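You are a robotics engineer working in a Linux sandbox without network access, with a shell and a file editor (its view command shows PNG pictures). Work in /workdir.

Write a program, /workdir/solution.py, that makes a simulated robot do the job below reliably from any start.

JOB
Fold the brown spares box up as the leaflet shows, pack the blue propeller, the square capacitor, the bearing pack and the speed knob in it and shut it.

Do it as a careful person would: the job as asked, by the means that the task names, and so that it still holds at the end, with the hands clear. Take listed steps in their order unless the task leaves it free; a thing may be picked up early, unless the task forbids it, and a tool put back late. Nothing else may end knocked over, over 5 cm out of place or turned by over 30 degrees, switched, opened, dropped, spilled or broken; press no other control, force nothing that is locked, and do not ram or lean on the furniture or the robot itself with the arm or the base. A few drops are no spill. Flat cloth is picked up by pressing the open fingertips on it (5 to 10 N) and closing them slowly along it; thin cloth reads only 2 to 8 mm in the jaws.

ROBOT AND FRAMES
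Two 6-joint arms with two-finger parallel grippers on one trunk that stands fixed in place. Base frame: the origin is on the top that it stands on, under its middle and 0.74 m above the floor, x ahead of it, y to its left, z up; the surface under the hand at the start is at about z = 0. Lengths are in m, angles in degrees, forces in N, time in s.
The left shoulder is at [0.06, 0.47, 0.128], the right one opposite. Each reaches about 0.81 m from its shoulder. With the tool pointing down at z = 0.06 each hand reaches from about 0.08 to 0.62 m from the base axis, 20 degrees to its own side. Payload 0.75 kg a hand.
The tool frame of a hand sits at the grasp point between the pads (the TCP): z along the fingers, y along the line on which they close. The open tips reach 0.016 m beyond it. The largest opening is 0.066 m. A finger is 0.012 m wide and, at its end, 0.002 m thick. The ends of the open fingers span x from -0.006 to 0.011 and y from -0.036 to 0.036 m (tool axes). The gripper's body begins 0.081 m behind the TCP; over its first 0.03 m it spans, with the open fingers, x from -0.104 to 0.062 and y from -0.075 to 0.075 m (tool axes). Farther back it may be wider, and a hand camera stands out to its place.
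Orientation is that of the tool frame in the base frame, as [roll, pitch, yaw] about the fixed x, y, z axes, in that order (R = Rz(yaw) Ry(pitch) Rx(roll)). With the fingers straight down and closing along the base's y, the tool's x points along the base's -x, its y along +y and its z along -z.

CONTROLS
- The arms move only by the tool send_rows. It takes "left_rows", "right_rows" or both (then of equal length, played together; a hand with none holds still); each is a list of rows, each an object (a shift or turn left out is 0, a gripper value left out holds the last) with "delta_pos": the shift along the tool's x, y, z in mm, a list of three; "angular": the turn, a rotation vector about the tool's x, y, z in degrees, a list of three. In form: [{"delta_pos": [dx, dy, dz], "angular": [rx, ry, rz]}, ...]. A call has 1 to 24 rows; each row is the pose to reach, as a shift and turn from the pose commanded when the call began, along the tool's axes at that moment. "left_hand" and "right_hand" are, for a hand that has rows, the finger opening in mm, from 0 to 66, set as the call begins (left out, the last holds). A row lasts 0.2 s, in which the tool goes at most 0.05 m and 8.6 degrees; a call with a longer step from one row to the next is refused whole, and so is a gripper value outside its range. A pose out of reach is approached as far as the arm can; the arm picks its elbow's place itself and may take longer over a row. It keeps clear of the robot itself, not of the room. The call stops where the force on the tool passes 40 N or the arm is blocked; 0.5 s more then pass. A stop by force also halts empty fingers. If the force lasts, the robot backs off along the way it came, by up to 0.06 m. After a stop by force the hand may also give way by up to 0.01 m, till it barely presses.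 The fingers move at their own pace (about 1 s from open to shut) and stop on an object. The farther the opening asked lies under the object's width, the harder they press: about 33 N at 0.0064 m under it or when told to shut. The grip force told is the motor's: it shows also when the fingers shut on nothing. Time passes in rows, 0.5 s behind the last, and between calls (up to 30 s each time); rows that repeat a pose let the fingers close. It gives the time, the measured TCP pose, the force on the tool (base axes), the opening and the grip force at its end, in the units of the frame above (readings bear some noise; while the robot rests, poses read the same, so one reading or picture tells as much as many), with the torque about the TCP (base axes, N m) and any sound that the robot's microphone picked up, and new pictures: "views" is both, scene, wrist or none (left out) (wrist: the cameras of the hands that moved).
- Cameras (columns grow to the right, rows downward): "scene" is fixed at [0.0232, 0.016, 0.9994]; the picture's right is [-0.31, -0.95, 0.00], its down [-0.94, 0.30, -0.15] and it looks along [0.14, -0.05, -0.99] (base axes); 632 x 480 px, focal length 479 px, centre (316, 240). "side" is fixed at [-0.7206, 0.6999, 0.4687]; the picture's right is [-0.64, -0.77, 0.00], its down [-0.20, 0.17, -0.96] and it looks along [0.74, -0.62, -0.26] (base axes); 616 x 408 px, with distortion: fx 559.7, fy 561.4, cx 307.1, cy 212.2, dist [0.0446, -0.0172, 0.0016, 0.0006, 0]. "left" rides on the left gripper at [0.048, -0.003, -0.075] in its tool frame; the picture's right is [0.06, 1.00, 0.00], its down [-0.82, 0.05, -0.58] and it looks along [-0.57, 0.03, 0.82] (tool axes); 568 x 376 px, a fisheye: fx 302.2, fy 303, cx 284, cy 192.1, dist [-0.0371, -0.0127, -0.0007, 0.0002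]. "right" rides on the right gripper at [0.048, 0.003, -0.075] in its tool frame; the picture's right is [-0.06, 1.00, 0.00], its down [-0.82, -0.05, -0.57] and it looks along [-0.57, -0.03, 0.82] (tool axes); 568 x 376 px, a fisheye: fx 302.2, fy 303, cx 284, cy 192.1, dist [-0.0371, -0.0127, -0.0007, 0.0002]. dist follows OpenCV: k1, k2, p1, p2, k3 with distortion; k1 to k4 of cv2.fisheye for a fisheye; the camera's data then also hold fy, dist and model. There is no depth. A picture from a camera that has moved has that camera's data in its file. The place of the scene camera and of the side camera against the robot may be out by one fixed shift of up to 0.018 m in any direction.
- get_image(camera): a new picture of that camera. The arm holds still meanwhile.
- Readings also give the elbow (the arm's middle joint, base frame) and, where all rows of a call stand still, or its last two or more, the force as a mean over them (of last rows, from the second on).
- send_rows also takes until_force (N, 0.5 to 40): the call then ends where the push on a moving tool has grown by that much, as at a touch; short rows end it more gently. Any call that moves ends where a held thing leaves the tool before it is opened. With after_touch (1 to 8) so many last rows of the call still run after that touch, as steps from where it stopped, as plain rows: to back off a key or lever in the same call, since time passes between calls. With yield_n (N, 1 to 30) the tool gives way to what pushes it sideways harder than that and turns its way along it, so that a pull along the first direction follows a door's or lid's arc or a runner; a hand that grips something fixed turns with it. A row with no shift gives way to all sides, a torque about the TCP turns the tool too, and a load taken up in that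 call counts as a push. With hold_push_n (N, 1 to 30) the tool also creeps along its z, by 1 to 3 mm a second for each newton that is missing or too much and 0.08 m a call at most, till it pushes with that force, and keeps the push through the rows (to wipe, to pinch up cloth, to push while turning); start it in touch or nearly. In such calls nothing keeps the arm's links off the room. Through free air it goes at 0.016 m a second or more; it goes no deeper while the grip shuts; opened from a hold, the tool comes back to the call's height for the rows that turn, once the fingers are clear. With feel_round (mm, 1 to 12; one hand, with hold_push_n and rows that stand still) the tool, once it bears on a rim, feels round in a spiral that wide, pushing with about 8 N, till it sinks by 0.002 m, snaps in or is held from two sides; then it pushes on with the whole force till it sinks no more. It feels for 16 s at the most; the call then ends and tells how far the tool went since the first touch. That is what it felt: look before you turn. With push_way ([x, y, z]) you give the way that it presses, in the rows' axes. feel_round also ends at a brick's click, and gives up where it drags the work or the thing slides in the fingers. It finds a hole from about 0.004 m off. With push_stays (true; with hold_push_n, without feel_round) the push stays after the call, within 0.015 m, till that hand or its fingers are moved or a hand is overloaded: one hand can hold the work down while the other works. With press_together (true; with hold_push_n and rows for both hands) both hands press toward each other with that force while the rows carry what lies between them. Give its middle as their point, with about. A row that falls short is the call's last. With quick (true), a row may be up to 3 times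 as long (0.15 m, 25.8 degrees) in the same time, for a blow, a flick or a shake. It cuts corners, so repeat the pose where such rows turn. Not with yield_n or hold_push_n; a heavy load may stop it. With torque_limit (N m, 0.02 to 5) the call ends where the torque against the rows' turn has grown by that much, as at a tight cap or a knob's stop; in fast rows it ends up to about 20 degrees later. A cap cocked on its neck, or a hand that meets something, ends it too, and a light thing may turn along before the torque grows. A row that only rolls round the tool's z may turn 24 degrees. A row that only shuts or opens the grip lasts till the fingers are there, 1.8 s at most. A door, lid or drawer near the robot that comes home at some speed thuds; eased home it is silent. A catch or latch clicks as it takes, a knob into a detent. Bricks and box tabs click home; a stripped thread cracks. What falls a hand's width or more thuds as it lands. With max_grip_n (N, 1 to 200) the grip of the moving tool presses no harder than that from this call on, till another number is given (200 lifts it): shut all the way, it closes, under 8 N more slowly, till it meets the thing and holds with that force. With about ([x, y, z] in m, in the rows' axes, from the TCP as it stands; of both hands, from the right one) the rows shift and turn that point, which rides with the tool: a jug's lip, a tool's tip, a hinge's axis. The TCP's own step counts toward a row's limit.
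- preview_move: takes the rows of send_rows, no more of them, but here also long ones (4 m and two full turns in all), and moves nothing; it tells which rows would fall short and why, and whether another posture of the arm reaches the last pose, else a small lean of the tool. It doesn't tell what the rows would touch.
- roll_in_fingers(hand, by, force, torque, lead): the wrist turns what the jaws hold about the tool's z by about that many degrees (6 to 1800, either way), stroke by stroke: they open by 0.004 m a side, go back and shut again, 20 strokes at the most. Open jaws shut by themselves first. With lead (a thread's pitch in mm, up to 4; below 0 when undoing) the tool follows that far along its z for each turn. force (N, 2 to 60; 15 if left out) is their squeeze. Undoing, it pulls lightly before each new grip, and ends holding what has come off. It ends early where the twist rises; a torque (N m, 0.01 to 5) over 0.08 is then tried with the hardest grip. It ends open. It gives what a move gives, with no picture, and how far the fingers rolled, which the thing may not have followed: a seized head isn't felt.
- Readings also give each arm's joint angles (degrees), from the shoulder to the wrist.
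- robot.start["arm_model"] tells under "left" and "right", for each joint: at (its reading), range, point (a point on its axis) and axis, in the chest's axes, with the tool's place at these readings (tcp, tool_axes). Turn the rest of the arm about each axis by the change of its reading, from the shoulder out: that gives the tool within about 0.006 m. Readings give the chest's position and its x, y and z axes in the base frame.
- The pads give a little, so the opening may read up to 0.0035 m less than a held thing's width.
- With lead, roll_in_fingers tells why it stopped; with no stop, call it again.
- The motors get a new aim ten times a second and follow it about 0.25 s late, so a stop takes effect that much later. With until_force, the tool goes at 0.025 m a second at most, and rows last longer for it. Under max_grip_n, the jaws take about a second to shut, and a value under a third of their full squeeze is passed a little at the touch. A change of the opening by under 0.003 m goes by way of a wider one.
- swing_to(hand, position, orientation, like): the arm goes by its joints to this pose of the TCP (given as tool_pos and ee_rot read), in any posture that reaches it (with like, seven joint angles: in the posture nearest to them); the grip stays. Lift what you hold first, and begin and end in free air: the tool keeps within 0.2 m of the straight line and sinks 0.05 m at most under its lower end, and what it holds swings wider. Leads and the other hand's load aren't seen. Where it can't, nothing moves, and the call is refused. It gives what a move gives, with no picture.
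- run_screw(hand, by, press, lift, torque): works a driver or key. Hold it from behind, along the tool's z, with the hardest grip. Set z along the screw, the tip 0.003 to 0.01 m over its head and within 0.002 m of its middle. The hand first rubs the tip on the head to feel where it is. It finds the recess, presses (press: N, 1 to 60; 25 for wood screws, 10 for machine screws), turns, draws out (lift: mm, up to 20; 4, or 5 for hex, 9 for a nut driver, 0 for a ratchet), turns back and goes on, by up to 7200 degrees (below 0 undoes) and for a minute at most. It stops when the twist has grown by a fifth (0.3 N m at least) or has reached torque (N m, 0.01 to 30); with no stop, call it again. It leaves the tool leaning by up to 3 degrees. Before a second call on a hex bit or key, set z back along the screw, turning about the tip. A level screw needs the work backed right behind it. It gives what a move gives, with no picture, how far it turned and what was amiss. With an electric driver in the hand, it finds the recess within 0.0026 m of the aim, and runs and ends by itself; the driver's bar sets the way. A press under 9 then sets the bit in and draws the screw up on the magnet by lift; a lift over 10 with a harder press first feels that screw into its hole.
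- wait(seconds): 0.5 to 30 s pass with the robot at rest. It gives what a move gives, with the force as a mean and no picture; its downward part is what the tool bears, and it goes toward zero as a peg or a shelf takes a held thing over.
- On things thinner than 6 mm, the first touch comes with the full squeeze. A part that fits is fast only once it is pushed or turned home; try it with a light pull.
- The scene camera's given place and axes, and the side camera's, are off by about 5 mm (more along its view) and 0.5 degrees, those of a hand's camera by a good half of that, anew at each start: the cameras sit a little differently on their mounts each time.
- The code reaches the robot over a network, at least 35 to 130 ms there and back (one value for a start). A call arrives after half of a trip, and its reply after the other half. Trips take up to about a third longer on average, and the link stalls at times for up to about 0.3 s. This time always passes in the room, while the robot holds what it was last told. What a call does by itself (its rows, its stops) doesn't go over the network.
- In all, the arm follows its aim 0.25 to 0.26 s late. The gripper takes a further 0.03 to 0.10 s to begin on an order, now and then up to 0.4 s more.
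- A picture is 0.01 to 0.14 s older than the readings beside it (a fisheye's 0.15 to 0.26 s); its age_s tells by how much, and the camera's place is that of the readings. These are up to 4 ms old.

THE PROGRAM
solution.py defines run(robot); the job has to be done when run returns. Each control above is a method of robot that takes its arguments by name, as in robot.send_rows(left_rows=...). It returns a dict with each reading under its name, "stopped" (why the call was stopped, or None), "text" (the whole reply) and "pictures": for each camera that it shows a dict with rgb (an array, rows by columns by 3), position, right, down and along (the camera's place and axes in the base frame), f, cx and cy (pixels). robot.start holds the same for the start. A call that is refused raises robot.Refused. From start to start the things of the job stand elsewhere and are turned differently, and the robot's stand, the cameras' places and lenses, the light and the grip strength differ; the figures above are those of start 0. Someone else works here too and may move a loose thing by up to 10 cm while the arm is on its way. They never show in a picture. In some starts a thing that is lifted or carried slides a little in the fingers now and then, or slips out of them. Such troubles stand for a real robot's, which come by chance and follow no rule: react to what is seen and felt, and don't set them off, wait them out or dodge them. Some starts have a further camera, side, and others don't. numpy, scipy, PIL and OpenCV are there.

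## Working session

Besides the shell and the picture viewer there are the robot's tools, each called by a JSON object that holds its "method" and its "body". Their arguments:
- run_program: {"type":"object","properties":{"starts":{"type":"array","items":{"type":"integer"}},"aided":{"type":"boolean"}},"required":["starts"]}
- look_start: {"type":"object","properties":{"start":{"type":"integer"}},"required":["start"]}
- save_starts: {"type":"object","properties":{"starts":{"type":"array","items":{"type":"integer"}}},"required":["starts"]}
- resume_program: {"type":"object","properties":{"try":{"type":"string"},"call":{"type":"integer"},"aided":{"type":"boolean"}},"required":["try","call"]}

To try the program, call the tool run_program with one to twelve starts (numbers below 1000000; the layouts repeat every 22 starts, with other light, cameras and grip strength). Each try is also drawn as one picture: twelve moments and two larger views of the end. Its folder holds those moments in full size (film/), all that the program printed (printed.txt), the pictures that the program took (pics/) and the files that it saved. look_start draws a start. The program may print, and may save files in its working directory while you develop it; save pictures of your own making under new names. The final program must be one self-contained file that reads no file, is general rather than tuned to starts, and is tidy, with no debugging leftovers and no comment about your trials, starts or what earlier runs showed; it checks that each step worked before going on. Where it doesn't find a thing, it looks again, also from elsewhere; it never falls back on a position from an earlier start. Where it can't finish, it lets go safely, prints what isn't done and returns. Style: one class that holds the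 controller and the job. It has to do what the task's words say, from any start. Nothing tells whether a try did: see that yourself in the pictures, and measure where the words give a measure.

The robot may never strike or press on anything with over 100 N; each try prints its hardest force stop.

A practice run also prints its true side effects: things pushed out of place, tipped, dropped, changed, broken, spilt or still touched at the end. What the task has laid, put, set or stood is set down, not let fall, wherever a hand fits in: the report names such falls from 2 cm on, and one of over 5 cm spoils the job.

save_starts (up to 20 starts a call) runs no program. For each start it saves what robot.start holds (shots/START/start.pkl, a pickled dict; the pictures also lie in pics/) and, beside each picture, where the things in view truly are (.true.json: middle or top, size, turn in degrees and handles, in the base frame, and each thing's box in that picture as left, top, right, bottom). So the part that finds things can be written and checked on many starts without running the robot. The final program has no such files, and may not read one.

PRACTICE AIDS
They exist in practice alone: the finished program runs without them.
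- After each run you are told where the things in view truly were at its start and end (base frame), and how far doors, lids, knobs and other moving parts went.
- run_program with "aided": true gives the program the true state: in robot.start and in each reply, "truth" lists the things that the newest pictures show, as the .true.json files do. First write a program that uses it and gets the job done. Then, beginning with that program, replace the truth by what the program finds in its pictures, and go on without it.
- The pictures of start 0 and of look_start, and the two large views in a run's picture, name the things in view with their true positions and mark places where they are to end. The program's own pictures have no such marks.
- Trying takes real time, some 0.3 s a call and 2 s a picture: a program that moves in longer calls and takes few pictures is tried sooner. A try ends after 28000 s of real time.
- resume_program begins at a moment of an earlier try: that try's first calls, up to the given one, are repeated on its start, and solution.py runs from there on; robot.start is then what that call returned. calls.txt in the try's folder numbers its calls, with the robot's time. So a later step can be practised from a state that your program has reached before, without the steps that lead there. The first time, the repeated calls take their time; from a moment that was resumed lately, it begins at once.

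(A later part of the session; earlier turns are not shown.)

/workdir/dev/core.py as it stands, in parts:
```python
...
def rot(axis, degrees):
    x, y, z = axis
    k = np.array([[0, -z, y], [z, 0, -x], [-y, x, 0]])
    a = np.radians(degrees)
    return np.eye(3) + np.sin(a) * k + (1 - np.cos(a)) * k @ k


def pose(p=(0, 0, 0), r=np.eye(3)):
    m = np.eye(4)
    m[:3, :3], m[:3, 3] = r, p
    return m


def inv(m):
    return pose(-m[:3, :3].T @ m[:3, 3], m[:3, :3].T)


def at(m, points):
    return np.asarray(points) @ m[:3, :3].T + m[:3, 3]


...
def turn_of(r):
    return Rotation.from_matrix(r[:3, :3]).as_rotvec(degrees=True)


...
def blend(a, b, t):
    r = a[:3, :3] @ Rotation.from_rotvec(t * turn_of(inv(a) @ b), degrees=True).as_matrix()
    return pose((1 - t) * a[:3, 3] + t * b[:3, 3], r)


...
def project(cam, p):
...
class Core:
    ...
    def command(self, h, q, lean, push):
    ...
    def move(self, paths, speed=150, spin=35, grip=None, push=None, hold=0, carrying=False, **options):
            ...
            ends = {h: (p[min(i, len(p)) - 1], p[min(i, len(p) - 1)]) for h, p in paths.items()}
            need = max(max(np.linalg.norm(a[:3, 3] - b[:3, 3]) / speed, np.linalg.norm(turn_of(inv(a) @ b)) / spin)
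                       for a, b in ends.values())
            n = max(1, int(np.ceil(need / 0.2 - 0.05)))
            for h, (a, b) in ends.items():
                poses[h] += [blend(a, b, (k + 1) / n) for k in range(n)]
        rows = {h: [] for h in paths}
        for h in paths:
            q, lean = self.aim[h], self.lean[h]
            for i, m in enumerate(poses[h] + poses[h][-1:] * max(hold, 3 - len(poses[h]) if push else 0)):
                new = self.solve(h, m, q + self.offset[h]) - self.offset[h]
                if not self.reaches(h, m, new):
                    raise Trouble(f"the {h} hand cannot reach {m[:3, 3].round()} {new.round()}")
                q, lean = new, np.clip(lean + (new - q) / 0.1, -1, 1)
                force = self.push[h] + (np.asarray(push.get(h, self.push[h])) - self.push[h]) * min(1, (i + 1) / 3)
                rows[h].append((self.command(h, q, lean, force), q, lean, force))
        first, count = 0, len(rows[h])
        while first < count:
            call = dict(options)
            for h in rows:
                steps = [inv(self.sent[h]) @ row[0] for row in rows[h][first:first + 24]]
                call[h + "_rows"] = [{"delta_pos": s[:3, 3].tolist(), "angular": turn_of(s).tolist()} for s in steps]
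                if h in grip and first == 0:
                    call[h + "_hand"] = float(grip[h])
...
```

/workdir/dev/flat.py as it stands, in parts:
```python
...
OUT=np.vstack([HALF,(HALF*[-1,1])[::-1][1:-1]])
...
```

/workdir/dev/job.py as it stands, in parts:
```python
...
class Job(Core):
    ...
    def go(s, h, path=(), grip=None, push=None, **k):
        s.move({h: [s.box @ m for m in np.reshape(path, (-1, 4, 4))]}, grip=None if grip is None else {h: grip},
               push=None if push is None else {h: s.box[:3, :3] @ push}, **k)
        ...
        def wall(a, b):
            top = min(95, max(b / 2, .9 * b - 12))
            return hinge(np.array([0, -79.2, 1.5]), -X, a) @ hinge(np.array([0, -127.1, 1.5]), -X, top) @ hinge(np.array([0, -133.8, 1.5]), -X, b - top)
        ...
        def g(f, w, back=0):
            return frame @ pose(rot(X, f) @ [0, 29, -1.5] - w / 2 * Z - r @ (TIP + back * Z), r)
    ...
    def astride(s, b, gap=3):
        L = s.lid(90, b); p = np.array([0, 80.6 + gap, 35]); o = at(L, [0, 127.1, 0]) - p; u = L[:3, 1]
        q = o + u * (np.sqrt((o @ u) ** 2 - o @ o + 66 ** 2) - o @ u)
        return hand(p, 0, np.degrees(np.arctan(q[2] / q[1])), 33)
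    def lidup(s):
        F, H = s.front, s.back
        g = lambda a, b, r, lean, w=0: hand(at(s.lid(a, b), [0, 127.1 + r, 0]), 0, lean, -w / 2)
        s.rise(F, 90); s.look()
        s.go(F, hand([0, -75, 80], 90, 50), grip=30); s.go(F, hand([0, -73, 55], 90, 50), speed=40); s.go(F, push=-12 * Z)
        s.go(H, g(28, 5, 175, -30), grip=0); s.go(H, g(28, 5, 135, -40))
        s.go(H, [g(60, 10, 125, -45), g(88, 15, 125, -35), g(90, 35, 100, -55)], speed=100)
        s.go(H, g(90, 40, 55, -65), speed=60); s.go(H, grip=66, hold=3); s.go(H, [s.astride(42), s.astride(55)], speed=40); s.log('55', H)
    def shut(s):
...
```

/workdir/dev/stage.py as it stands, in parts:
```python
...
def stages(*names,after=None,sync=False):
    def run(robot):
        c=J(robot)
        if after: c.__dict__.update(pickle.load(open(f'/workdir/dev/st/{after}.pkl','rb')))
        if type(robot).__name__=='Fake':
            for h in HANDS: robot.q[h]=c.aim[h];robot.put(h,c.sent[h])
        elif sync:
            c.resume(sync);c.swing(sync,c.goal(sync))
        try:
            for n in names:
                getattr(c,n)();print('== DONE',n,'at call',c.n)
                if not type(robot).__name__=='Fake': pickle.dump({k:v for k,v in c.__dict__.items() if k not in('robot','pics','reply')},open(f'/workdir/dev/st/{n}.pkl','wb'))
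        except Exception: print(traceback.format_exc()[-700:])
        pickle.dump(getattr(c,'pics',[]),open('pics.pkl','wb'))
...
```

{"method": "resume_program", "body": {"try": "047_start2", "call": 391, "aided": true}}

```text
start 2: the program ran to its end; ended at 600 s after 35 calls; force stops 1, the hardest at 45 N; side effects: spares box roll is still touched; spares box back is still touched; spares box lid is still touched; spares box flap is still touched; picture: runs/049_start2/film.png
truly, at the start (base frame, m): brown spares box middle [0.233, -0.007, 0.002], turned -15.0 degrees; blue propeller middle [0.119, -0.202, 0.011], turned 91.0 degrees; brown spares box inside top [0.233, -0.006, 0.003], turned -15.0 degrees; square capacitor middle [0.235, -0.353, 0.009], turned -11.0 degrees; bearing pack middle [0.166, -0.294, 0.009], turned 126.0 degrees; speed knob middle [0.279, -0.294, 0.009], turned 113.0 degrees; brown spares box lid flap middle [0.307, 0.278, 0.002], turned to 0.0 degrees (shut 90.0, open 0.0); brown spares box inner wall middle [0.193, -0.16, 0.002], turned to -0.0 degrees (shut 90.0, open 0.0); brown spares box right front ear middle [0.313, -0.137, 0.002], turned to -0.0 degrees (shut 90.0, open 0.0); brown spares box wall top middle [0.2, -0.134, 0.002], turned to -0.0 degrees (shut 90.0, open 0.0); brown spares box front wall middle [0.206, -0.107, 0.002], turned to -0.0 degrees (shut 90.0, open 0.0); brown spares box lid middle [0.283, 0.188, 0.002], turned to -0.0 degrees (shut 90.0, open 0.0); brown spares box right lid wing middle [0.381, 0.165, 0.002], turned to 0.0 degrees (shut 90.0, open 0.0); brown spares box left lid wing middle [0.187, 0.216, 0.002], turned to 0.0 degrees (shut 90.0, open 0.0)
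truly, at the end (base frame, m): brown spares box middle [0.184, -0.013, 0.002], turned 3.0 degrees; blue propeller middle [0.329, -0.391, 0.015], turned 89.0 degrees; square capacitor middle [0.298, -0.423, 0.009], turned -16.0 degrees; bearing pack middle [0.169, -0.297, 0.009], turned 127.0 degrees; speed knob middle [0.279, -0.294, 0.009], turned 113.0 degrees; brown spares box lid flap middle [0.189, -0.088, 0.077], turned to -61.4 degrees (shut 90.0, open 0.0); brown spares box wall top middle [0.189, -0.089, 0.05], turned to 87.2 degrees (shut 90.0, open 0.0); brown spares box front wall middle [0.189, -0.092, 0.026], turned to 90.3 degrees (shut 90.0, open 0.0); brown spares box back wall middle [0.179, 0.067, 0.026], turned to 87.0 degrees (shut 90.0, open 0.0); brown spares box lid middle [0.184, -0.006, 0.054], turned to 89.3 degrees (shut 90.0, open 0.0); brown spares box right back ear middle [0.239, 0.066, 0.026], turned to 89.4 degrees (shut 90.0, open 0.0); brown spares box left back ear middle [0.12, 0.059, 0.026], turned to 89.4 degrees (shut 90.0, open 0.0); brown spares box right lid wing middle [0.266, -0.005, 0.036], turned to 90.5 degrees (shut 90.0, open 0.0); brown spares box left lid wing middle [0.102, -0.015, 0.036], turned to 88.5 degrees (shut 90.0, open 0.0); brown spares box right side middle [0.271, -0.008, 0.026], turned to 89.1 degrees (shut 90.0, open 0.0); brown spares box left side middle [0.098, -0.019, 0.026], turned to 89.1 degrees (shut 90.0, open 0.0)
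truly, parts that move: brown spares box lid flap turns from 90 (shut) to 0 (open) degrees: 0 at the start, -61.4 to 78.3 on the way, -61.4 at the end; brown spares box inner wall turns from 90 (shut) to 0 (open) degrees: -0 at the start, -0 to 92.1 on the way, 92.1 at the end; brown spares box right front ear turns from 90 (shut) to 0 (open) degrees: -0 at the start, -0 to 89.6 on the way, 89.6 at the end; brown spares box wall top turns from 90 (shut) to 0 (open) degrees: -0 at the start, -0 to 87.4 on the way, 87.2 at the end; brown spares box front wall turns from 90 (shut) to 0 (open) degrees: -0 at the start, -0 to 90.3 on the way, 90.3 at the end; brown spares box lid turns from 90 (shut) to 0 (open) degrees: -0 at the start, -0 to 89.3 on the way, 89.3 at the end; brown spares box right lid wing turns from 90 (shut) to 0 (open) degrees: 0 at the start, 0 to 90.5 on the way, 90.5 at the end; brown spares box left lid wing turns from 90 (shut) to 0 (open) degrees: 0 at the start, 0 to 90 on the way, 88.5 at the end
```

```bash
cd /workdir && tools/oo
```

```text
== 049_start2
369  box [181.1 -19.    0. ] 2.9 t0 FL=76? LID=12? RW=90? LW=82? BW=28
380 t=582 55 l tip [ 5.8 54.9 75.3] err [ 2.5 -5.6 16.7] F [-2.  12.4 14.7] w 65.0 box [181.1 -18.   -1. ] 2.9 t0 FL=75 LID=43 RW=90 LW=90 LBE=101 BW=91 RBE=101
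== DONE lidup at call 380
386 t=587 67 r tip [  0.3 -95.4  85.3] err [ 0.3 -1.8 -2.8] F [ 2.   3.8 -2. ] w 30.0 box [181.7 -20.   -1. ] 3.1 t0 FL=75 LID=54 RW=90 LW=90 LBE=106 BW=91 RBE=106
389 t=589 tuck r tip [ -2.1 -62.3  80.5] err [-2.1 -0.7 -2.6] F [-2.7 -3.3  1.9] w 30.0 box [181.6 -20.3  -1. ] 3.1 t0 FL=75 LID=55 RW=90 LW=90 LBE=106 BW=91 RBE=106
392 t=591 78 r tip [ -0.5 -66.9  57.5] err [-0.5 -3.3 -3.5] F [-1.1 -4.8  4.7] w 29.7 box [182.3 -21.2  -1. ] 3.3 t0 FL=78 LID=63 RW=90 LW=90 LBE=106 BW=91 RBE=106
395 t=593 85 r tip [ -0.4 -67.1  57.4] err [-0.4 -3.5 -3.6] F [-1.7 -6.5  5.6] w 29.7 box [182.5 -21.4  -1. ] 3.3 t0 FL=78 LID=63 RW=90 LW=90 LBE=110 BW=91 RBE=110
398 t=594 83 r tip [ -0.1 -99.5  79.5] err [-0.1 -0.9 -3.5] F [ 2.2  3.4 -4.2] w 30.0 box [183.1 -29.8  -1. ] 3.4 t0 FL=12 LID=77 RW=90 LW=90 BW=86
401 t=596 90 l tip [ 7.7 40.4 58.4] err [ 4.4 -9.2 15.3] F [ 0.7  2.4 18.3] w 65.7 box [182.8 -29.4   2.7] 3.3 t2 FL=-2 LID=82 RW=90 LW=89 BW=86
   TEXT 402 ['stopped in row 12 (right hand): the force on the tool passed its limit at 45 N (the readings are from after the stop); the commanded pose is now the measured one'] [-1.1, 4.0, 3.1] [-0.2, -3.5, 2.9]
^^^^^^^^^^
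  File "/workdir/dev/job.py", line 15, in go
    s.move({h: [s.box @ m for m in np.reshape(path, (-1, 4, 4))]}, grip=None if grip is None else {h: grip},
    ~~~~~~^^^^^^^^^^^^^^^^^^^^^^^^^^^^^^^^^^^^^^^^^^^^^^^^^^^^^^^^^^^^^^^^^^^^^^^^^^^^^^^^^^^^^^^^^^^^^^^^^^
           push=None if push is None else {h: s.box[:3, :3] @ push}, **k)
           ^^^^^^^^^^^^^^^^^^^^^^^^^^^^^^^^^^^^^^^^^^^^^^^^^^^^^^^^^^^^^^
  File "/workdir/dev/core.py", line 219, in move
    raise Trouble(stop or "a pose was out of reach")
core.Trouble: stopped in row 12 (right hand): the force on the tool passed its limit at 45 N (the readings are from after the stop); the commanded pose is now the measured one

04:15:37
```

```bash
cd /workdir && python3 - <<'E'
s=open('dev/job.py').read()
s=s.replace("g(90, 35, 100, -55)], speed=100)","g(90, 35, 100, -42)], speed=100)")
s=s.replace("s.go(H, g(90, 40, 55, -65), speed=60); s.go(H, grip=66, hold=3); s.go(H, [s.astride(42), s.astride(55)], speed=40)","s.go(H, g(90, 40, 45, -42, 66), speed=50, grip=66); s.go(H, [s.astride(44, 10), s.astride(55)], speed=40)")
open('dev/job.py','w').write(s)
E
tools/s "'lidup','shut',after='flap'"
```

```text
dry ok
```

{"method": "resume_program", "body": {"try": "047_start2", "call": 391, "aided": true}}

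```text
start 2: the program ran to its end; ended at 579 s after 10 calls; force stops 0; side effects: spares box roll is still touched; spares box lid is still touched; picture: runs/050_start2/film.png
truly, at the start (base frame, m): brown spares box middle [0.233, -0.007, 0.002], turned -15.0 degrees; blue propeller middle [0.119, -0.202, 0.011], turned 91.0 degrees; brown spares box inside top [0.233, -0.006, 0.003], turned -15.0 degrees; square capacitor middle [0.235, -0.353, 0.009], turned -11.0 degrees; bearing pack middle [0.166, -0.294, 0.009], turned 126.0 degrees; speed knob middle [0.279, -0.294, 0.009], turned 113.0 degrees; brown spares box lid flap middle [0.307, 0.278, 0.002], turned to 0.0 degrees (shut 90.0, open 0.0); brown spares box inner wall middle [0.193, -0.16, 0.002], turned to -0.0 degrees (shut 90.0, open 0.0); brown spares box right front ear middle [0.313, -0.137, 0.002], turned to -0.0 degrees (shut 90.0, open 0.0); brown spares box wall top middle [0.2, -0.134, 0.002], turned to -0.0 degrees (shut 90.0, open 0.0); brown spares box front wall middle [0.206, -0.107, 0.002], turned to -0.0 degrees (shut 90.0, open 0.0); brown spares box lid middle [0.283, 0.188, 0.002], turned to -0.0 degrees (shut 90.0, open 0.0); brown spares box right lid wing middle [0.381, 0.165, 0.002], turned to 0.0 degrees (shut 90.0, open 0.0); brown spares box left lid wing middle [0.187, 0.216, 0.002], turned to 0.0 degrees (shut 90.0, open 0.0)
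truly, at the end (base frame, m): brown spares box middle [0.181, -0.018, 0.002], turned 3.0 degrees; blue propeller middle [0.329, -0.391, 0.015], turned 89.0 degrees; brown spares box inside top [0.181, -0.016, 0.003], turned 3.0 degrees; square capacitor middle [0.298, -0.423, 0.009], turned -16.0 degrees; bearing pack middle [0.169, -0.297, 0.009], turned 127.0 degrees; speed knob middle [0.279, -0.294, 0.009], turned 113.0 degrees; brown spares box wall top middle [0.185, -0.094, 0.05], turned to 87.1 degrees (shut 90.0, open 0.0); brown spares box front wall middle [0.185, -0.097, 0.026], turned to 89.4 degrees (shut 90.0, open 0.0); brown spares box inner wall middle [0.185, -0.09, 0.026], turned to 92.0 degrees (shut 90.0, open 0.0); brown spares box back wall middle [0.177, 0.061, 0.026], turned to 90.6 degrees (shut 90.0, open 0.0); brown spares box lid middle [0.179, 0.016, 0.109], turned to 36.7 degrees (shut 90.0, open 0.0); brown spares box left front ear middle [0.127, -0.096, 0.026], turned to 89.6 degrees (shut 90.0, open 0.0); brown spares box right front ear middle [0.242, -0.091, 0.026], turned to 89.6 degrees (shut 90.0, open 0.0); brown spares box right back ear middle [0.237, 0.059, 0.026], turned to 93.8 degrees (shut 90.0, open 0.0); brown spares box left back ear middle [0.118, 0.053, 0.026], turned to 93.1 degrees (shut 90.0, open 0.0); brown spares box right lid wing middle [0.262, 0.004, 0.1], turned to 90.3 degrees (shut 90.0, open 0.0)
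truly, parts that move: brown spares box lid flap turns from 90 (shut) to 0 (open) degrees: 0 at the start, 0 to 76.1 on the way, 75.9 at the end; brown spares box inner wall turns from 90 (shut) to 0 (open) degrees: -0 at the start, -0 to 92.1 on the way, 92 at the end; brown spares box right front ear turns from 90 (shut) to 0 (open) degrees: -0 at the start, -0 to 89.6 on the way, 89.6 at the end; brown spares box wall top turns from 90 (shut) to 0 (open) degrees: -0 at the start, -0 to 87.1 on the way, 87.1 at the end; brown spares box front wall turns from 90 (shut) to 0 (open) degrees: -0 at the start, -0 to 89.7 on the way, 89.4 at the end; brown spares box lid turns from 90 (shut) to 0 (open) degrees: -0 at the start, -0 to 36.7 on the way, 36.7 at the end; brown spares box right lid wing turns from 90 (shut) to 0 (open) degrees: 0 at the start, 0 to 90.3 on the way, 90.3 at the end; brown spares box left lid wing turns from 90 (shut) to 0 (open) degrees: 0 at the start, 0 to 90 on the way, 90 at the end
```

```bash
cd /workdir && tools/oo
```

```text
== 050_start2
369  box [181.3 -19.    0. ] 2.9 t0 FL=76? LID=12? RW=90? LW=82? BW=29
 4, 4))]}, grip=None if grip is None else {h: grip},
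    ~~~~~~^^^^^^^^^^^^^^^^^^^^^^^^^^^^^^^^^^^^^^^^^^^^^^^^^^^^^^^^^^^^^^^^^^^^^^^^^^^^^^^^^^^^^^^^^^^^^^^^^^
           push=None if push is None else {h: s.box[:3, :3] @ push}, **k)
           ^^^^^^^^^^^^^^^^^^^^^^^^^^^^^^^^^^^^^^^^^^^^^^^^^^^^^^^^^^^^^^
  File "/workdir/dev/core.py", line 206, in move
    self.heard(self.robot.send_rows(**call))
               ~~~~~~~~~~~~~~~~~~~~^^^^^^^^
           ~~~~~~~~~~~~^^
Refused: row 1 steps farther than a row can; nothing moved

04:16:30
```

```bash
cd /workdir && python3 - <<'E'
s=open('dev/core.py').read()
s=s.replace("q, lean = self.aim[h], self.lean[h]\n","q, lean, sent = self.aim[h], self.lean[h], self.sent[h]\n")
s=s.replace("                rows[h].append((self.command(h, q, lean, force), q, lean, force))","""                m = self.command(h, q, lean, force)
                sent = blend(sent, m, 8.4 / max(8.4, np.linalg.norm(turn_of(inv(sent) @ m))))
                rows[h].append((sent, q, lean, force))""")
open('dev/core.py','w').write(s)
s=open('dev/stage.py').read()
s=s.replace("print(traceback.format_exc()[-700:])","print('\\n'.join(l for l in traceback.format_exc().split('\\n') if not l.startswith('    ')))")
open('dev/stage.py','w').write(s)
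E
tools/s "'lidup','shut',after='flap'"
```

```text
dry ok
```

{"method": "resume_program", "body": {"try": "047_start2", "call": 391, "aided": true}}

```text
start 2: the program ran to its end; ended at 635 s after 46 calls; force stops 0; side effects: none; picture: runs/051_start2/film.png
truly, at the start (base frame, m): brown spares box middle [0.233, -0.007, 0.002], turned -15.0 degrees; blue propeller middle [0.119, -0.202, 0.011], turned 91.0 degrees; brown spares box inside top [0.233, -0.006, 0.003], turned -15.0 degrees; square capacitor middle [0.235, -0.353, 0.009], turned -11.0 degrees; bearing pack middle [0.166, -0.294, 0.009], turned 126.0 degrees; speed knob middle [0.279, -0.294, 0.009], turned 113.0 degrees; brown spares box lid flap middle [0.307, 0.278, 0.002], turned to 0.0 degrees (shut 90.0, open 0.0); brown spares box inner wall middle [0.193, -0.16, 0.002], turned to -0.0 degrees (shut 90.0, open 0.0); brown spares box right front ear middle [0.313, -0.137, 0.002], turned to -0.0 degrees (shut 90.0, open 0.0); brown spares box wall top middle [0.2, -0.134, 0.002], turned to -0.0 degrees (shut 90.0, open 0.0); brown spares box front wall middle [0.206, -0.107, 0.002], turned to -0.0 degrees (shut 90.0, open 0.0); brown spares box lid middle [0.283, 0.188, 0.002], turned to -0.0 degrees (shut 90.0, open 0.0); brown spares box right lid wing middle [0.381, 0.165, 0.002], turned to 0.0 degrees (shut 90.0, open 0.0); brown spares box left lid wing middle [0.187, 0.216, 0.002], turned to 0.0 degrees (shut 90.0, open 0.0)
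truly, at the end (base frame, m): brown spares box middle [0.181, -0.03, 0.002], turned 3.0 degrees; blue propeller middle [0.329, -0.391, 0.015], turned 89.0 degrees; brown spares box inside top [0.181, -0.028, 0.003], turned 3.0 degrees; square capacitor middle [0.298, -0.423, 0.009], turned -16.0 degrees; bearing pack middle [0.169, -0.297, 0.009], turned 127.0 degrees; speed knob middle [0.279, -0.294, 0.009], turned 113.0 degrees; brown spares box wall top middle [0.185, -0.106, 0.05], turned to 87.1 degrees (shut 90.0, open 0.0); brown spares box lid middle [0.181, -0.023, 0.047], turned to 94.3 degrees (shut 90.0, open 0.0); brown spares box inner wall middle [0.185, -0.102, 0.026], turned to 92.0 degrees (shut 90.0, open 0.0); brown spares box lid flap middle [0.185, -0.097, 0.025], turned to 85.4 degrees (shut 90.0, open 0.0); brown spares box front wall middle [0.186, -0.109, 0.026], turned to 89.4 degrees (shut 90.0, open 0.0); brown spares box back wall middle [0.177, 0.05, 0.026], turned to 87.7 degrees (shut 90.0, open 0.0); brown spares box left front ear middle [0.128, -0.109, 0.026], turned to 89.6 degrees (shut 90.0, open 0.0); brown spares box right back ear middle [0.237, 0.048, 0.026], turned to 91.5 degrees (shut 90.0, open 0.0); brown spares box left back ear middle [0.118, 0.042, 0.026], turned to 91.5 degrees (shut 90.0, open 0.0); brown spares box left lid wing middle [0.099, -0.03, 0.028], turned to 90.0 degrees (shut 90.0, open 0.0)
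truly, parts that move: brown spares box lid flap turns from 90 (shut) to 0 (open) degrees: 0 at the start, 0 to 132.9 on the way, 85.4 at the end; brown spares box inner wall turns from 90 (shut) to 0 (open) degrees: -0 at the start, -0 to 92.1 on the way, 92 at the end; brown spares box right front ear turns from 90 (shut) to 0 (open) degrees: -0 at the start, -0 to 89.9 on the way, 89.8 at the end; brown spares box wall top turns from 90 (shut) to 0 (open) degrees: -0 at the start, -0 to 87.1 on the way, 87.1 at the end; brown spares box front wall turns from 90 (shut) to 0 (open) degrees: -0 at the start, -0 to 90.4 on the way, 89.4 at the end; brown spares box lid turns from 90 (shut) to 0 (open) degrees: -0 at the start, -0 to 94.7 on the way, 94.3 at the end; brown spares box right lid wing turns from 90 (shut) to 0 (open) degrees: 0 at the start, 0 to 90.3 on the way, 90.3 at the end; brown spares box left lid wing turns from 90 (shut) to 0 (open) degrees: 0 at the start, 0 to 90 on the way, 90 at the end
```

```bash
cd /workdir && tools/oo
```

```text
== 051_start2
369  box [181.1 -19.    0. ] 2.9 t0 FL=76? LID=12? RW=90? LW=82? BW=28
379 t=580 55 l tip [ 3.7 61.5 58. ] err [ 0.4  1.  -0.6] F [-2.1  8.1  1.4] w 65.7 box [181.2 -17.8   1.5] 3.0 t1 FL=76 LID=54 RW=90 LW=90 BW=91
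== DONE lidup at call 379
385 t=585 67 r tip [ -0.2 -94.7  85.4] err [-0.2 -1.1 -2.6] F [ 1.3  3.7 -1.1] w 30.0 box [181.1 -23.1   0. ] 3.0 t0 FL=76 LID=63 RW=90 LW=90 BW=91
388 t=587 tuck r tip [ -0.4 -64.   78.8] err [-0.4 -2.4 -4.3] F [-1.9 -6.9  0.8] w 30.0 box [181.1 -23.3   0. ] 3.0 t0 FL=112 LID=64 RW=90 LW=90 BW=91
391 t=589 78 r tip [  0.9 -66.7  56.5] err [ 0.9 -3.1 -4.5] F [-0.4 -0.6  2.7] w 30.0 box [181.9 -26.3   0. ] 3.3 t0 FL=122 LID=76 RW=90 LW=90 BW=91
394 t=591 85 r tip [  1.  -67.7  55.4] err [ 1.  -4.1 -5.6] F [ 0.8 -1.9  2.1] w 30.0 box [182.2 -26.7   0. ] 3.3 t0 FL=133 LID=80 RW=90 LW=90 BW=91
397 t=592 83 r tip [ -1.1 -98.5  81.2] err [-1.1  0.1 -1.9] F [ 1.7  3.9 -2.1] w 30.0 box [182.2 -29.5   0. ] 3.1 t0 FL=94 LID=84 RW=90 LW=90 BW=89
400 t=594 90 l tip [ 4.9 48.9 42.2] err [ 1.6 -0.7 -0.9] F [-0.2  2.1  7.2] w 66.0 box [182.1 -29.2   0. ] 3.0 t0 FL=86 LID=94 RW=90 LW=90? BW=88
405 t=609 held r tip [ -2.3 -54.8  51.8] err [-2.3 -1.7 -5. ] F [ 0.9  0.5 12.7] w 30.0 box [181.7 -29.4   0. ] 3.2 t0 FL=85 LID=95 RW=90 LW=90? BW=88 RBE=92
408 t=612 back free r tip [ -2.3 -54.8  51.9] err [-2.3 -1.7 -4.9] F [ 0.5  0.6 11.3] w 30.0 box [181.7 -29.3   0. ] 3.1 t0 FL=85 LID=95 RW=90 LW=90 BW=88 RBE=92?
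411 t=614 free r tip [ -1.5 -52.8 160.5] err [-1.5  0.3 -2.3] F [ 0.4  0.2 -2.5] w 30.0 box [181.4 -29.8   0. ] 3.1 t0 FL=85 LID=94 RW=90? LW=90 LBE=92 BW=88 RBE=92
413  box [181.4 -29.8   0. ] 3.1 t0 FL=85 LID=94 RW=90? LW=90 LBE=92 BW=88 RBE=92
== DONE shut at call 413
04:18:07
```

```bash
cd /workdir
cp dev/job.py dev/job_proven.py
cat > tools/lay.py <<'E'
import json,glob,sys,numpy as np,cv2
sys.path.insert(0,'/workdir/dev')
from core import *
from flat import OUT
def things(n):
    T={}
    for f in glob.glob(f'/workdir/shots/{n}/**/*.true.json',recursive=True):
        t=json.load(open(f))
        for x in (t if isinstance(t,list) else t['things']): T[x['name']]=x
    return T
if __name__=='__main__':
    ims=[]
    for n in range(22):
        T=things(n);im=np.full((230,380,3),255,np.uint8);b=T.get('brown spares box')
        if b is None: print(n,'nobox');continue
        m=1 if np.cos(np.radians(b['yaw']))>0 else -1
        px=lambda p:np.int32(np.c_[210+m*p[:,1]*.3,170-p[:,0]*.3])
        O=np.c_[OUT*1000,0*OUT[:,0]]
        cv2.fillPoly(im,[px(at(pose(np.array(b['centre'])*1000,rot(Z,b['yaw'])),O))],(120,170,210))
        cv2.polylines(im,[px(at(pose([190,-25*m,0],rot(Z,90-90*m)),O))],True,(0,0,255))
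        for c,r in(((0,0),40),((60,470),110),((60,-470),110)): cv2.circle(im,tuple(map(int,px(np.array([c]))[0])),int(r*.3),(90,90,90),1)
        for k,t in T.items():
            if 'box' in k or 'size' not in t: continue
            s=np.array(t['size'])*500;q=at(pose(np.array(t['centre'])*1000,rot(Z,t.get('yaw',0))),np.array([[1,1,0],[1,-1,0],[-1,-1,0],[-1,1,0]])*s)
            col={'blue propeller':(255,100,0),'square capacitor':(0,0,0),'bearing pack':(0,160,0),'speed knob':(200,0,200)}.get(k)
            cv2.polylines(im,[px(q)],True,col or (150,150,150),2)
            if col is None and k!='leaflet': cv2.putText(im,k[:8],tuple(map(int,px(q).mean(0))),0,.35,(0,0,0))
        cv2.putText(im,f"{n} {'B' if m>0 else 'A'}",(3,14),0,.5,(0,0,255));cv2.rectangle(im,(0,0),(379,229),(0,0,0));ims.append((m,im))
    ims=[i for m,i in sorted(ims,key=lambda a:a[0])];ims+=[ims[0]*0]*(24-len(ims))
    cv2.imwrite('/workdir/view/a.png',np.vstack([np.hstack(ims[i:i+4]) for i in range(0,24,4)]))
E
python3 tools/lay.py
```

```text
(no output)
```

View /workdir/view/a.png

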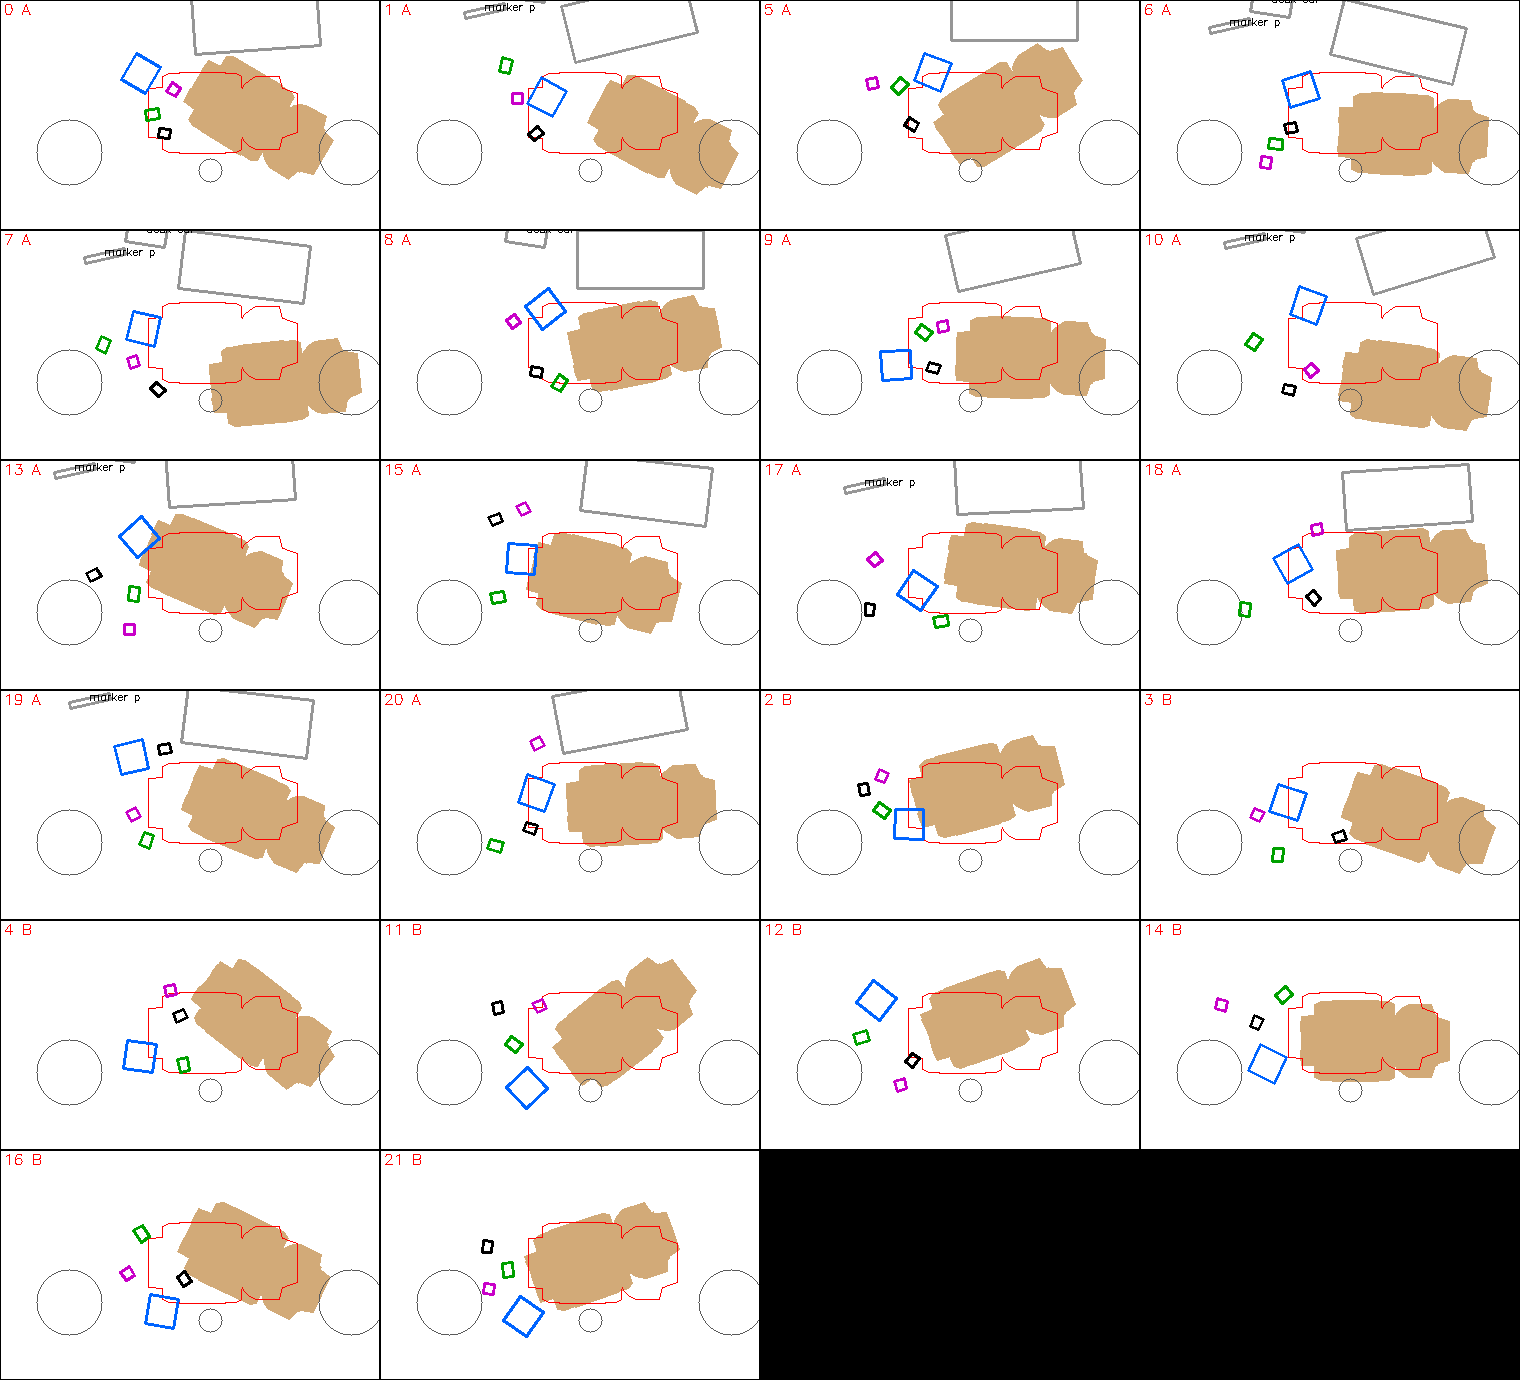

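```bash
cd /workdir
python3 - <<'E'
import sys;sys.path.insert(0,'tools')
from lay import *
import pickle,collections
S=collections.defaultdict(set)
for n in range(22):
    T=things(n)
    for k,t in T.items():
        if 'size' in t: S[k].add(tuple(t['size']))
    st=pickle.load(open(f'shots/{n}/start.pkl','rb'))
    if n%3==0: print(n,st['left_tool_pos'],st['right_tool_pos'],st['right_ee_rot'],np.round(st['pictures']['scene']['position'],3),st['arm_model']['left']['point'][1],st['chest position'])
for k,v in S.items(): print(k,v)
print(st['arm_model']['left']['range']);print(st.keys());print({k:v for k,v in st['pictures']['left'].items() if k!='rgb'})
E
```

```text
0 [0.2743, 0.2246, 0.2997] [0.2862, -0.0154, 0.2023] [-178.9, -0.6, -179.4] [0.023 0.016 0.999] [0.06, 0.47, 0.0] [0.0, 0.0, 0.1279]
3 [0.35, 0.0371, 0.2018] [0.2977, -0.2941, 0.2736] [-179.3, -0.9, -179.8] [ 0.318 -0.234  1.038] [0.06, 0.47, 0.0] [0.0, -0.0001, 0.1279]
6 [0.3448, 0.399, 0.2529] [0.3945, -0.4693, 0.202] [-179.9, -1.1, -179.6] [-0.086  0.082  1.112] [0.06, 0.47, 0.0] [0.0001, 0.0001, 0.128]
9 [0.2973, 0.1923, 0.2858] [0.3426, -0.0751, 0.2026] [-178.9, -0.8, -179.6] [0.236 0.231 0.966] [0.06, 0.47, 0.0] [0.0, 0.0, 0.1279]
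12 [0.3962, 0.4691, 0.2766] [0.2964, -0.4366, 0.2835] [-179.7, -0.9, 180.0] [0.59  0.061 1.021] [0.06, 0.47, 0.0] [0.0, 0.0002, 0.1281]
15 [0.3076, 0.3902, 0.2398] [0.2865, 0.0066, 0.2018] [-178.8, -0.7, -179.5] [-0.104 -0.124  0.964] [0.06, 0.47, 0.0] [0.0001, 0.0001, 0.1281]
18 [0.2723, 0.2275, 0.3296] [0.2859, -0.0143, 0.202] [-178.8, -0.7, -179.4] [-0.074 -0.032  1.431] [0.06, 0.47, 0.0] [0.0003, 0.0002, 0.128]
21 [0.2871, -0.0149, 0.2052] [0.2747, -0.3162, 0.332] [-179.4, -0.8, -179.9] [ 0.331 -0.16   1.046] [0.06, 0.47, 0.0] [-0.0, 0.0001, 0.1281]
brown spares box {(0.173, 0.158, 0.003)}
blue propeller {(0.095, 0.098, 0.02)}
brown spares box inside {(0.146, 0.121)}
square capacitor {(0.038, 0.03, 0.018)}
bearing pack {(0.045, 0.034, 0.018)}
speed knob {(0.034, 0.034, 0.018)}
leaflet {(0.42, 0.193, 0.265)}
desk calendar {(0.13, 0.084, 0.13)}
marker pen {(0.135, 0.02, 0.018)}
[[-175.0, 175.0], [-104.0, 70.0], [0.0, 0.0], [2.0, 178.0], [-175.0, 175.0], [-105.0, 126.0], [-175.0, 175.0]]
dict_keys(['stopped', 'text', 'time', 'left_tool_pos', 'left_ee_rot', 'left_ft_force', 'left_ft_torque', 'left_width', 'left_gripper_force', 'left_joint angles', 'left_elbow', 'right_tool_pos', 'right_ee_rot', 'right_ft_force', 'right_ft_torque', 'right_width', 'right_gripper_force', 'right_joint angles', 'right_elbow', 'chest position', 'chest axes', 'pictures', 'arm_model'])
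{'position': array([ 0.2398, -0.0185,  0.2797]), 'right': array([-0.0511,  0.9986,  0.0131]), 'down': array([0.8204, 0.0345, 0.5706]), 'along': array([ 0.5694,  0.0399, -0.821 ]), 'f': 302.2, 'cx': 284.0, 'cy': 192.1, 'fy': 303.0, 'dist': array([-0.0371, -0.0127, -0.0007,  0.0002]), 'model': 'fisheye', 'age_s': 0.242}
```

```bash
cd /workdir && python3 - <<'E'
import sys;sys.path.insert(0,'tools')
from lay import *
import pickle
ims=[]
for n in range(22):
    c=pickle.load(open(f'shots/{n}/start.pkl','rb'))['pictures']['scene']
    C=pose(1000*np.array(c['position']),np.array([c['right'],c['down'],c['along']]).T)
    im=c['rgb'][...,::-1].copy()
    for z in range(0,600,100): cv2.circle(im,tuple(map(int,project(c,at(inv(C),[0,0,z])))),4,(0,0,255),-1)
    im=cv2.resize(im,(300,226),interpolation=cv2.INTER_AREA);cv2.putText(im,f"{n} {c['rgb'].shape[1]} {1000*c['position'][2]/c['f']:.1f}",(3,14),0,.5,(0,255,255));ims.append(im)
ims+=[ims[0]*0]*3
cv2.imwrite('view/a.png',np.vstack([np.hstack(ims[i:i+5]) for i in range(0,25,5)]))
E
```

```text
(no output)
```

View /workdir/view/a.png

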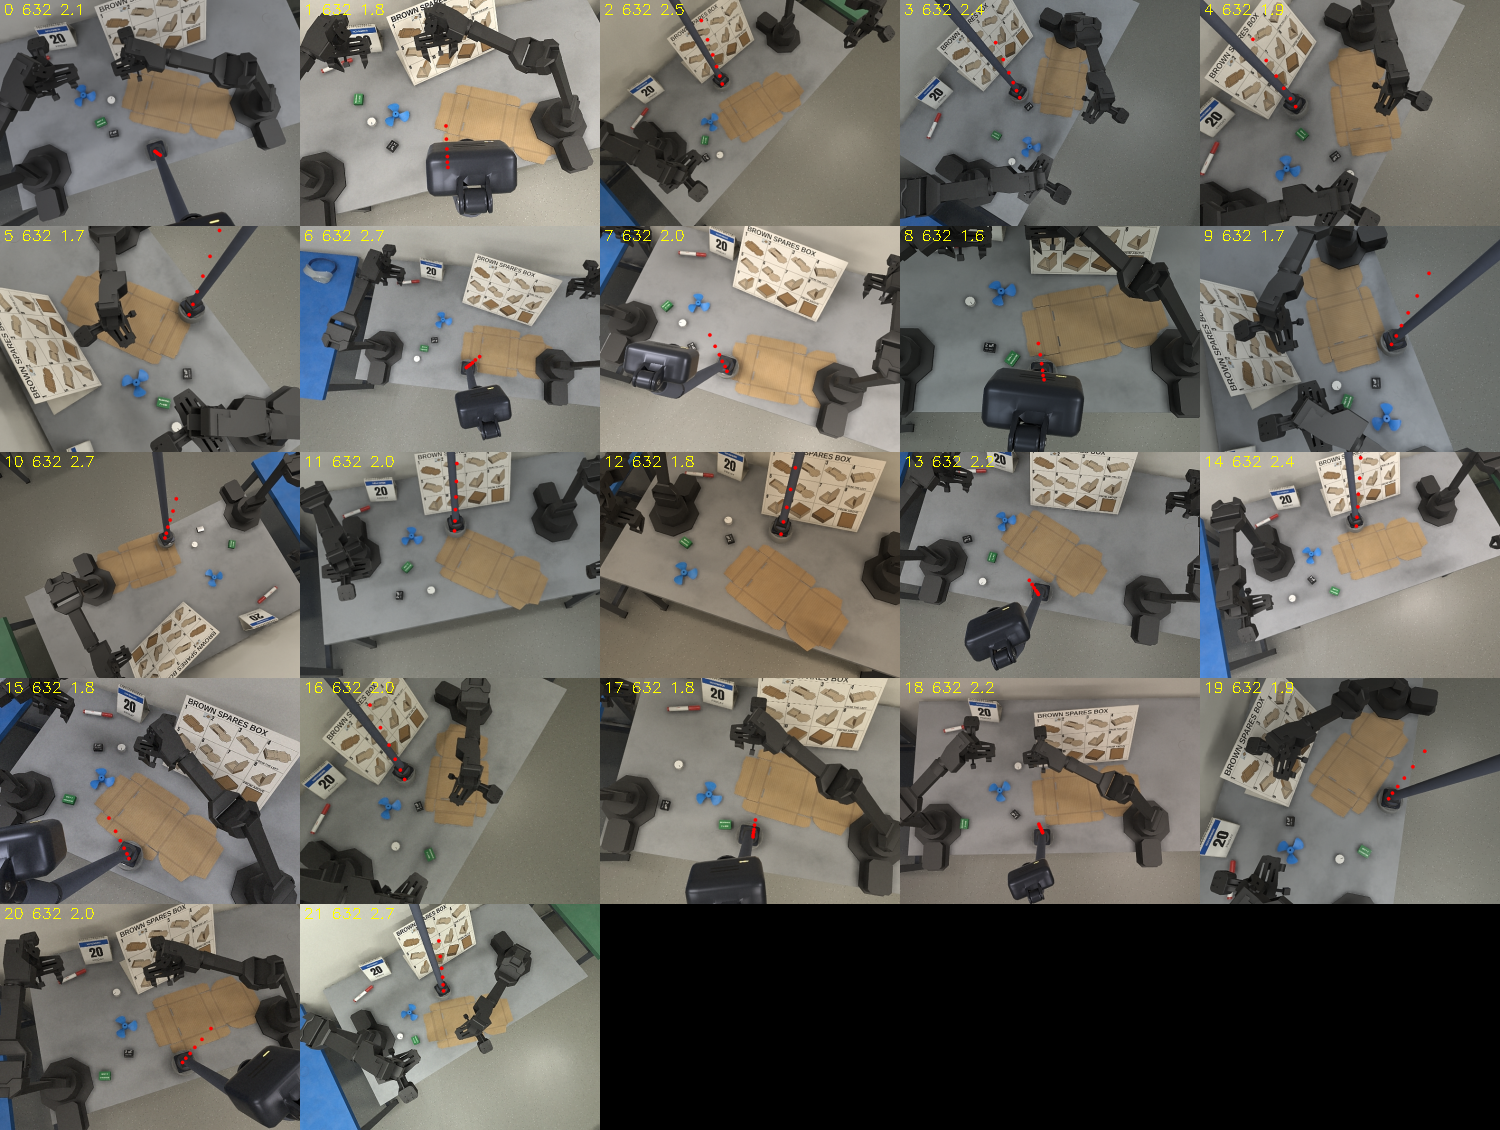

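```bash
cd /workdir && python3 - <<'E'
import sys;sys.path.insert(0,'tools')
from lay import *
import pickle
np.set_printoptions(precision=2,suppress=True,linewidth=200)
def feat(p): p=np.array(p,float);return f"{p.mean():3.0f} {(p[0]-p[2])/p.sum():+.2f} {(2*p[1]-p[0]-p[2])/p.sum():+.2f}"
for n in range(0,22,2):
    T=things(n);b=T['brown spares box'];B=pose(np.array(b['centre'])*1000,rot(Z,b['yaw']));o=[]
    for k in('scene','left','right'):
        c=pickle.load(open(f'shots/{n}/start.pkl','rb'))['pictures'][k]
        im=cv2.GaussianBlur(c['rgb'].astype(np.float32),(0,0),1.5).reshape(-1,3);l=im.mean(1);ch=(im[:,0]-im[:,2])/(3*l+1)
        g=np.median(im[(l>60)&(abs(ch)<.12)],0);c0=(g[0]-g[2])/g.sum()
        card=im[(ch>c0+.13)&(l>60)];dk=im[(l<.55*g.mean())&(l>12)]
        o.append(f"T {feat(g)} C {feat(np.median(card,0)) if len(card)>2000 else '-'*15} D {feat(np.median(dk,0))}")
    print(f'{n:2}',' | '.join(o))
P=pickle.load(open('runs/042_start2/pics.pkl','rb'))
for c in P:
    if c['name']=='left':
        im=c['rgb'].astype(float);print(feat(np.median(im[300:330,470:500].reshape(-1,3),0)),end=' | ')
E
```

```text
 0 T 127 +0.00 +0.00 C 112 +0.15 +0.01 D  46 -0.01 -0.00 | T 121 -0.02 -0.01 C 107 +0.14 +0.02 D  29 -0.01 +0.00 | T 163 +0.01 -0.02 C 143 +0.16 +0.00 D  39 +0.04 -0.01
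 2 T 118 +0.05 +0.02 C 112 +0.19 +0.02 D  40 +0.04 +0.03 | T 137 +0.02 +0.03 C --------------- D  32 +0.02 +0.03 | T 137 +0.03 +0.02 C 147 +0.17 +0.02 D  31 +0.03 +0.02
 4 T 116 +0.03 +0.02 C 117 +0.17 +0.02 D  45 +0.02 +0.01 | T 155 +0.05 +0.01 C --------------- D  36 +0.06 +0.01 | T 136 +0.03 +0.02 C 128 +0.16 +0.02 D  30 +0.03 +0.01
 6 T 145 +0.01 +0.01 C 132 +0.15 +0.02 D  54 -0.02 +0.01 | T 156 -0.01 +0.01 C --------------- D  38 -0.02 +0.03 | T 162 +0.01 +0.02 C --------------- D  39 +0.02 +0.02
 8 T 110 -0.01 +0.02 C 103 +0.15 +0.04 D  39 -0.03 +0.01 | T 130 +0.01 +0.02 C 117 +0.17 +0.03 D  31 +0.02 +0.03 | T 138 +0.01 -0.01 C 118 +0.15 +0.03 D  33 +0.01 +0.01
10 T 114 +0.04 +0.02 C 115 +0.18 +0.02 D  48 +0.03 +0.03 | T 157 +0.01 +0.01 C --------------- D  35 +0.02 +0.02 | T 169 +0.02 +0.01 C 105 +0.21 +0.01 D  39 +0.05 +0.02
12 T 115 +0.08 +0.02 C 114 +0.23 +0.01 D  38 +0.08 +0.02 | T 130 +0.09 +0.02 C --------------- D  29 +0.11 +0.02 | T 144 +0.07 +0.04 C --------------- D  33 +0.07 +0.04
14 T 154 +0.03 +0.01 C 152 +0.16 +0.02 D  59 +0.01 +0.01 | T 167 +0.04 +0.02 C --------------- D  39 +0.05 +0.01 | T 152 +0.05 +0.01 C --------------- D  36 +0.04 -0.01
16 T 111 +0.04 +0.04 C 109 +0.18 +0.04 D  44 +0.04 +0.03 | T 144 +0.03 +0.03 C 138 +0.17 +0.04 D  31 +0.03 +0.03 | T 132 +0.04 +0.03 C --------------- D  28 +0.03 +0.03
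18 T 126 +0.04 -0.00 C 116 +0.19 +0.01 D  46 +0.04 -0.01 | T 175 +0.00 +0.00 C 152 +0.16 +0.03 D  44 +0.02 +0.01 | T 156 +0.01 -0.00 C 142 +0.15 +0.02 D  37 +0.04 +0.01
20 T 117 +0.03 +0.01 C 108 +0.18 +0.02 D  41 +0.02 +0.01 | T 131 +0.02 +0.01 C 123 +0.17 +0.03 D  32 +0.03 +0.02 | T 138 +0.02 +0.02 C 125 +0.17 +0.04 D  32 +0.05 +0.03
 30 +0.03 +0.03 |  26 +0.03 +0.03 |  28 +0.04 +0.04 |  27 +0.04 +0.04 |  34 +0.03 +0.03 |  34 +0.01 +0.01 |  53 +0.00 +0.01 |  74 -0.00 +0.01 |  32 +0.03 +0.03 |  30 +0.02 +0.02 |  32 +0.03 +0.03 | 
```

```bash
cd /workdir && python3 - <<'E'
import sys;sys.path.insert(0,'tools')
from lay import *
import pickle
ims=[]
for n in range(22):
    T=things(n)
    for k in('left','right'):
        c=pickle.load(open(f'shots/{n}/start.pkl','rb'))['pictures'][k];t=T['blue propeller']
        C=pose(1000*np.array(c['position']),np.array([c['right'],c['down'],c['along']]).T)
        u=project(c,at(inv(C),np.array(t['centre'])*1000))
        if not(150<u[0]<420 and 40<u[1]<130): continue
        g=np.mgrid[-100:100:.7,-100:100:.7];P=at(pose(np.array(t['centre'])*1000,rot(Z,t['yaw'])),np.dstack([g[1],-g[0],0*g[0]]))
        uv=project(c,at(inv(C),P)).astype(np.float32);ims.append(cv2.remap(c['rgb'][...,::-1].copy(),uv,None,cv2.INTER_CUBIC));print(n,k,u.round(),C[2,3].round())
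cv2.imwrite('view/a.png',np.hstack(ims[:5]))
print(T['blue propeller'],T['speed knob'])
E
```

```text
0 left [283.  87.] 374.0
8 left [229.  64.] 350.0
12 right [391.  55.] 359.0
13 left [166.  55.] 342.0
19 left [202.  89.] 325.0
{'name': 'blue propeller', 'centre': [0.012, -0.221, 0.01], 'size': [0.095, 0.098, 0.02], 'yaw': 125.0, 'tilt': 0, 'foot_top_z': [0.0, 0.02], 'box': [94, -89, 106, -83]} {'name': 'speed knob', 'centre': [0.104, -0.336, 0.009], 'size': [0.034, 0.034, 0.018], 'yaw': -83.0, 'tilt': 0, 'foot_top_z': [0.0, 0.018], 'box': [7, -54, 61, 7]}
```

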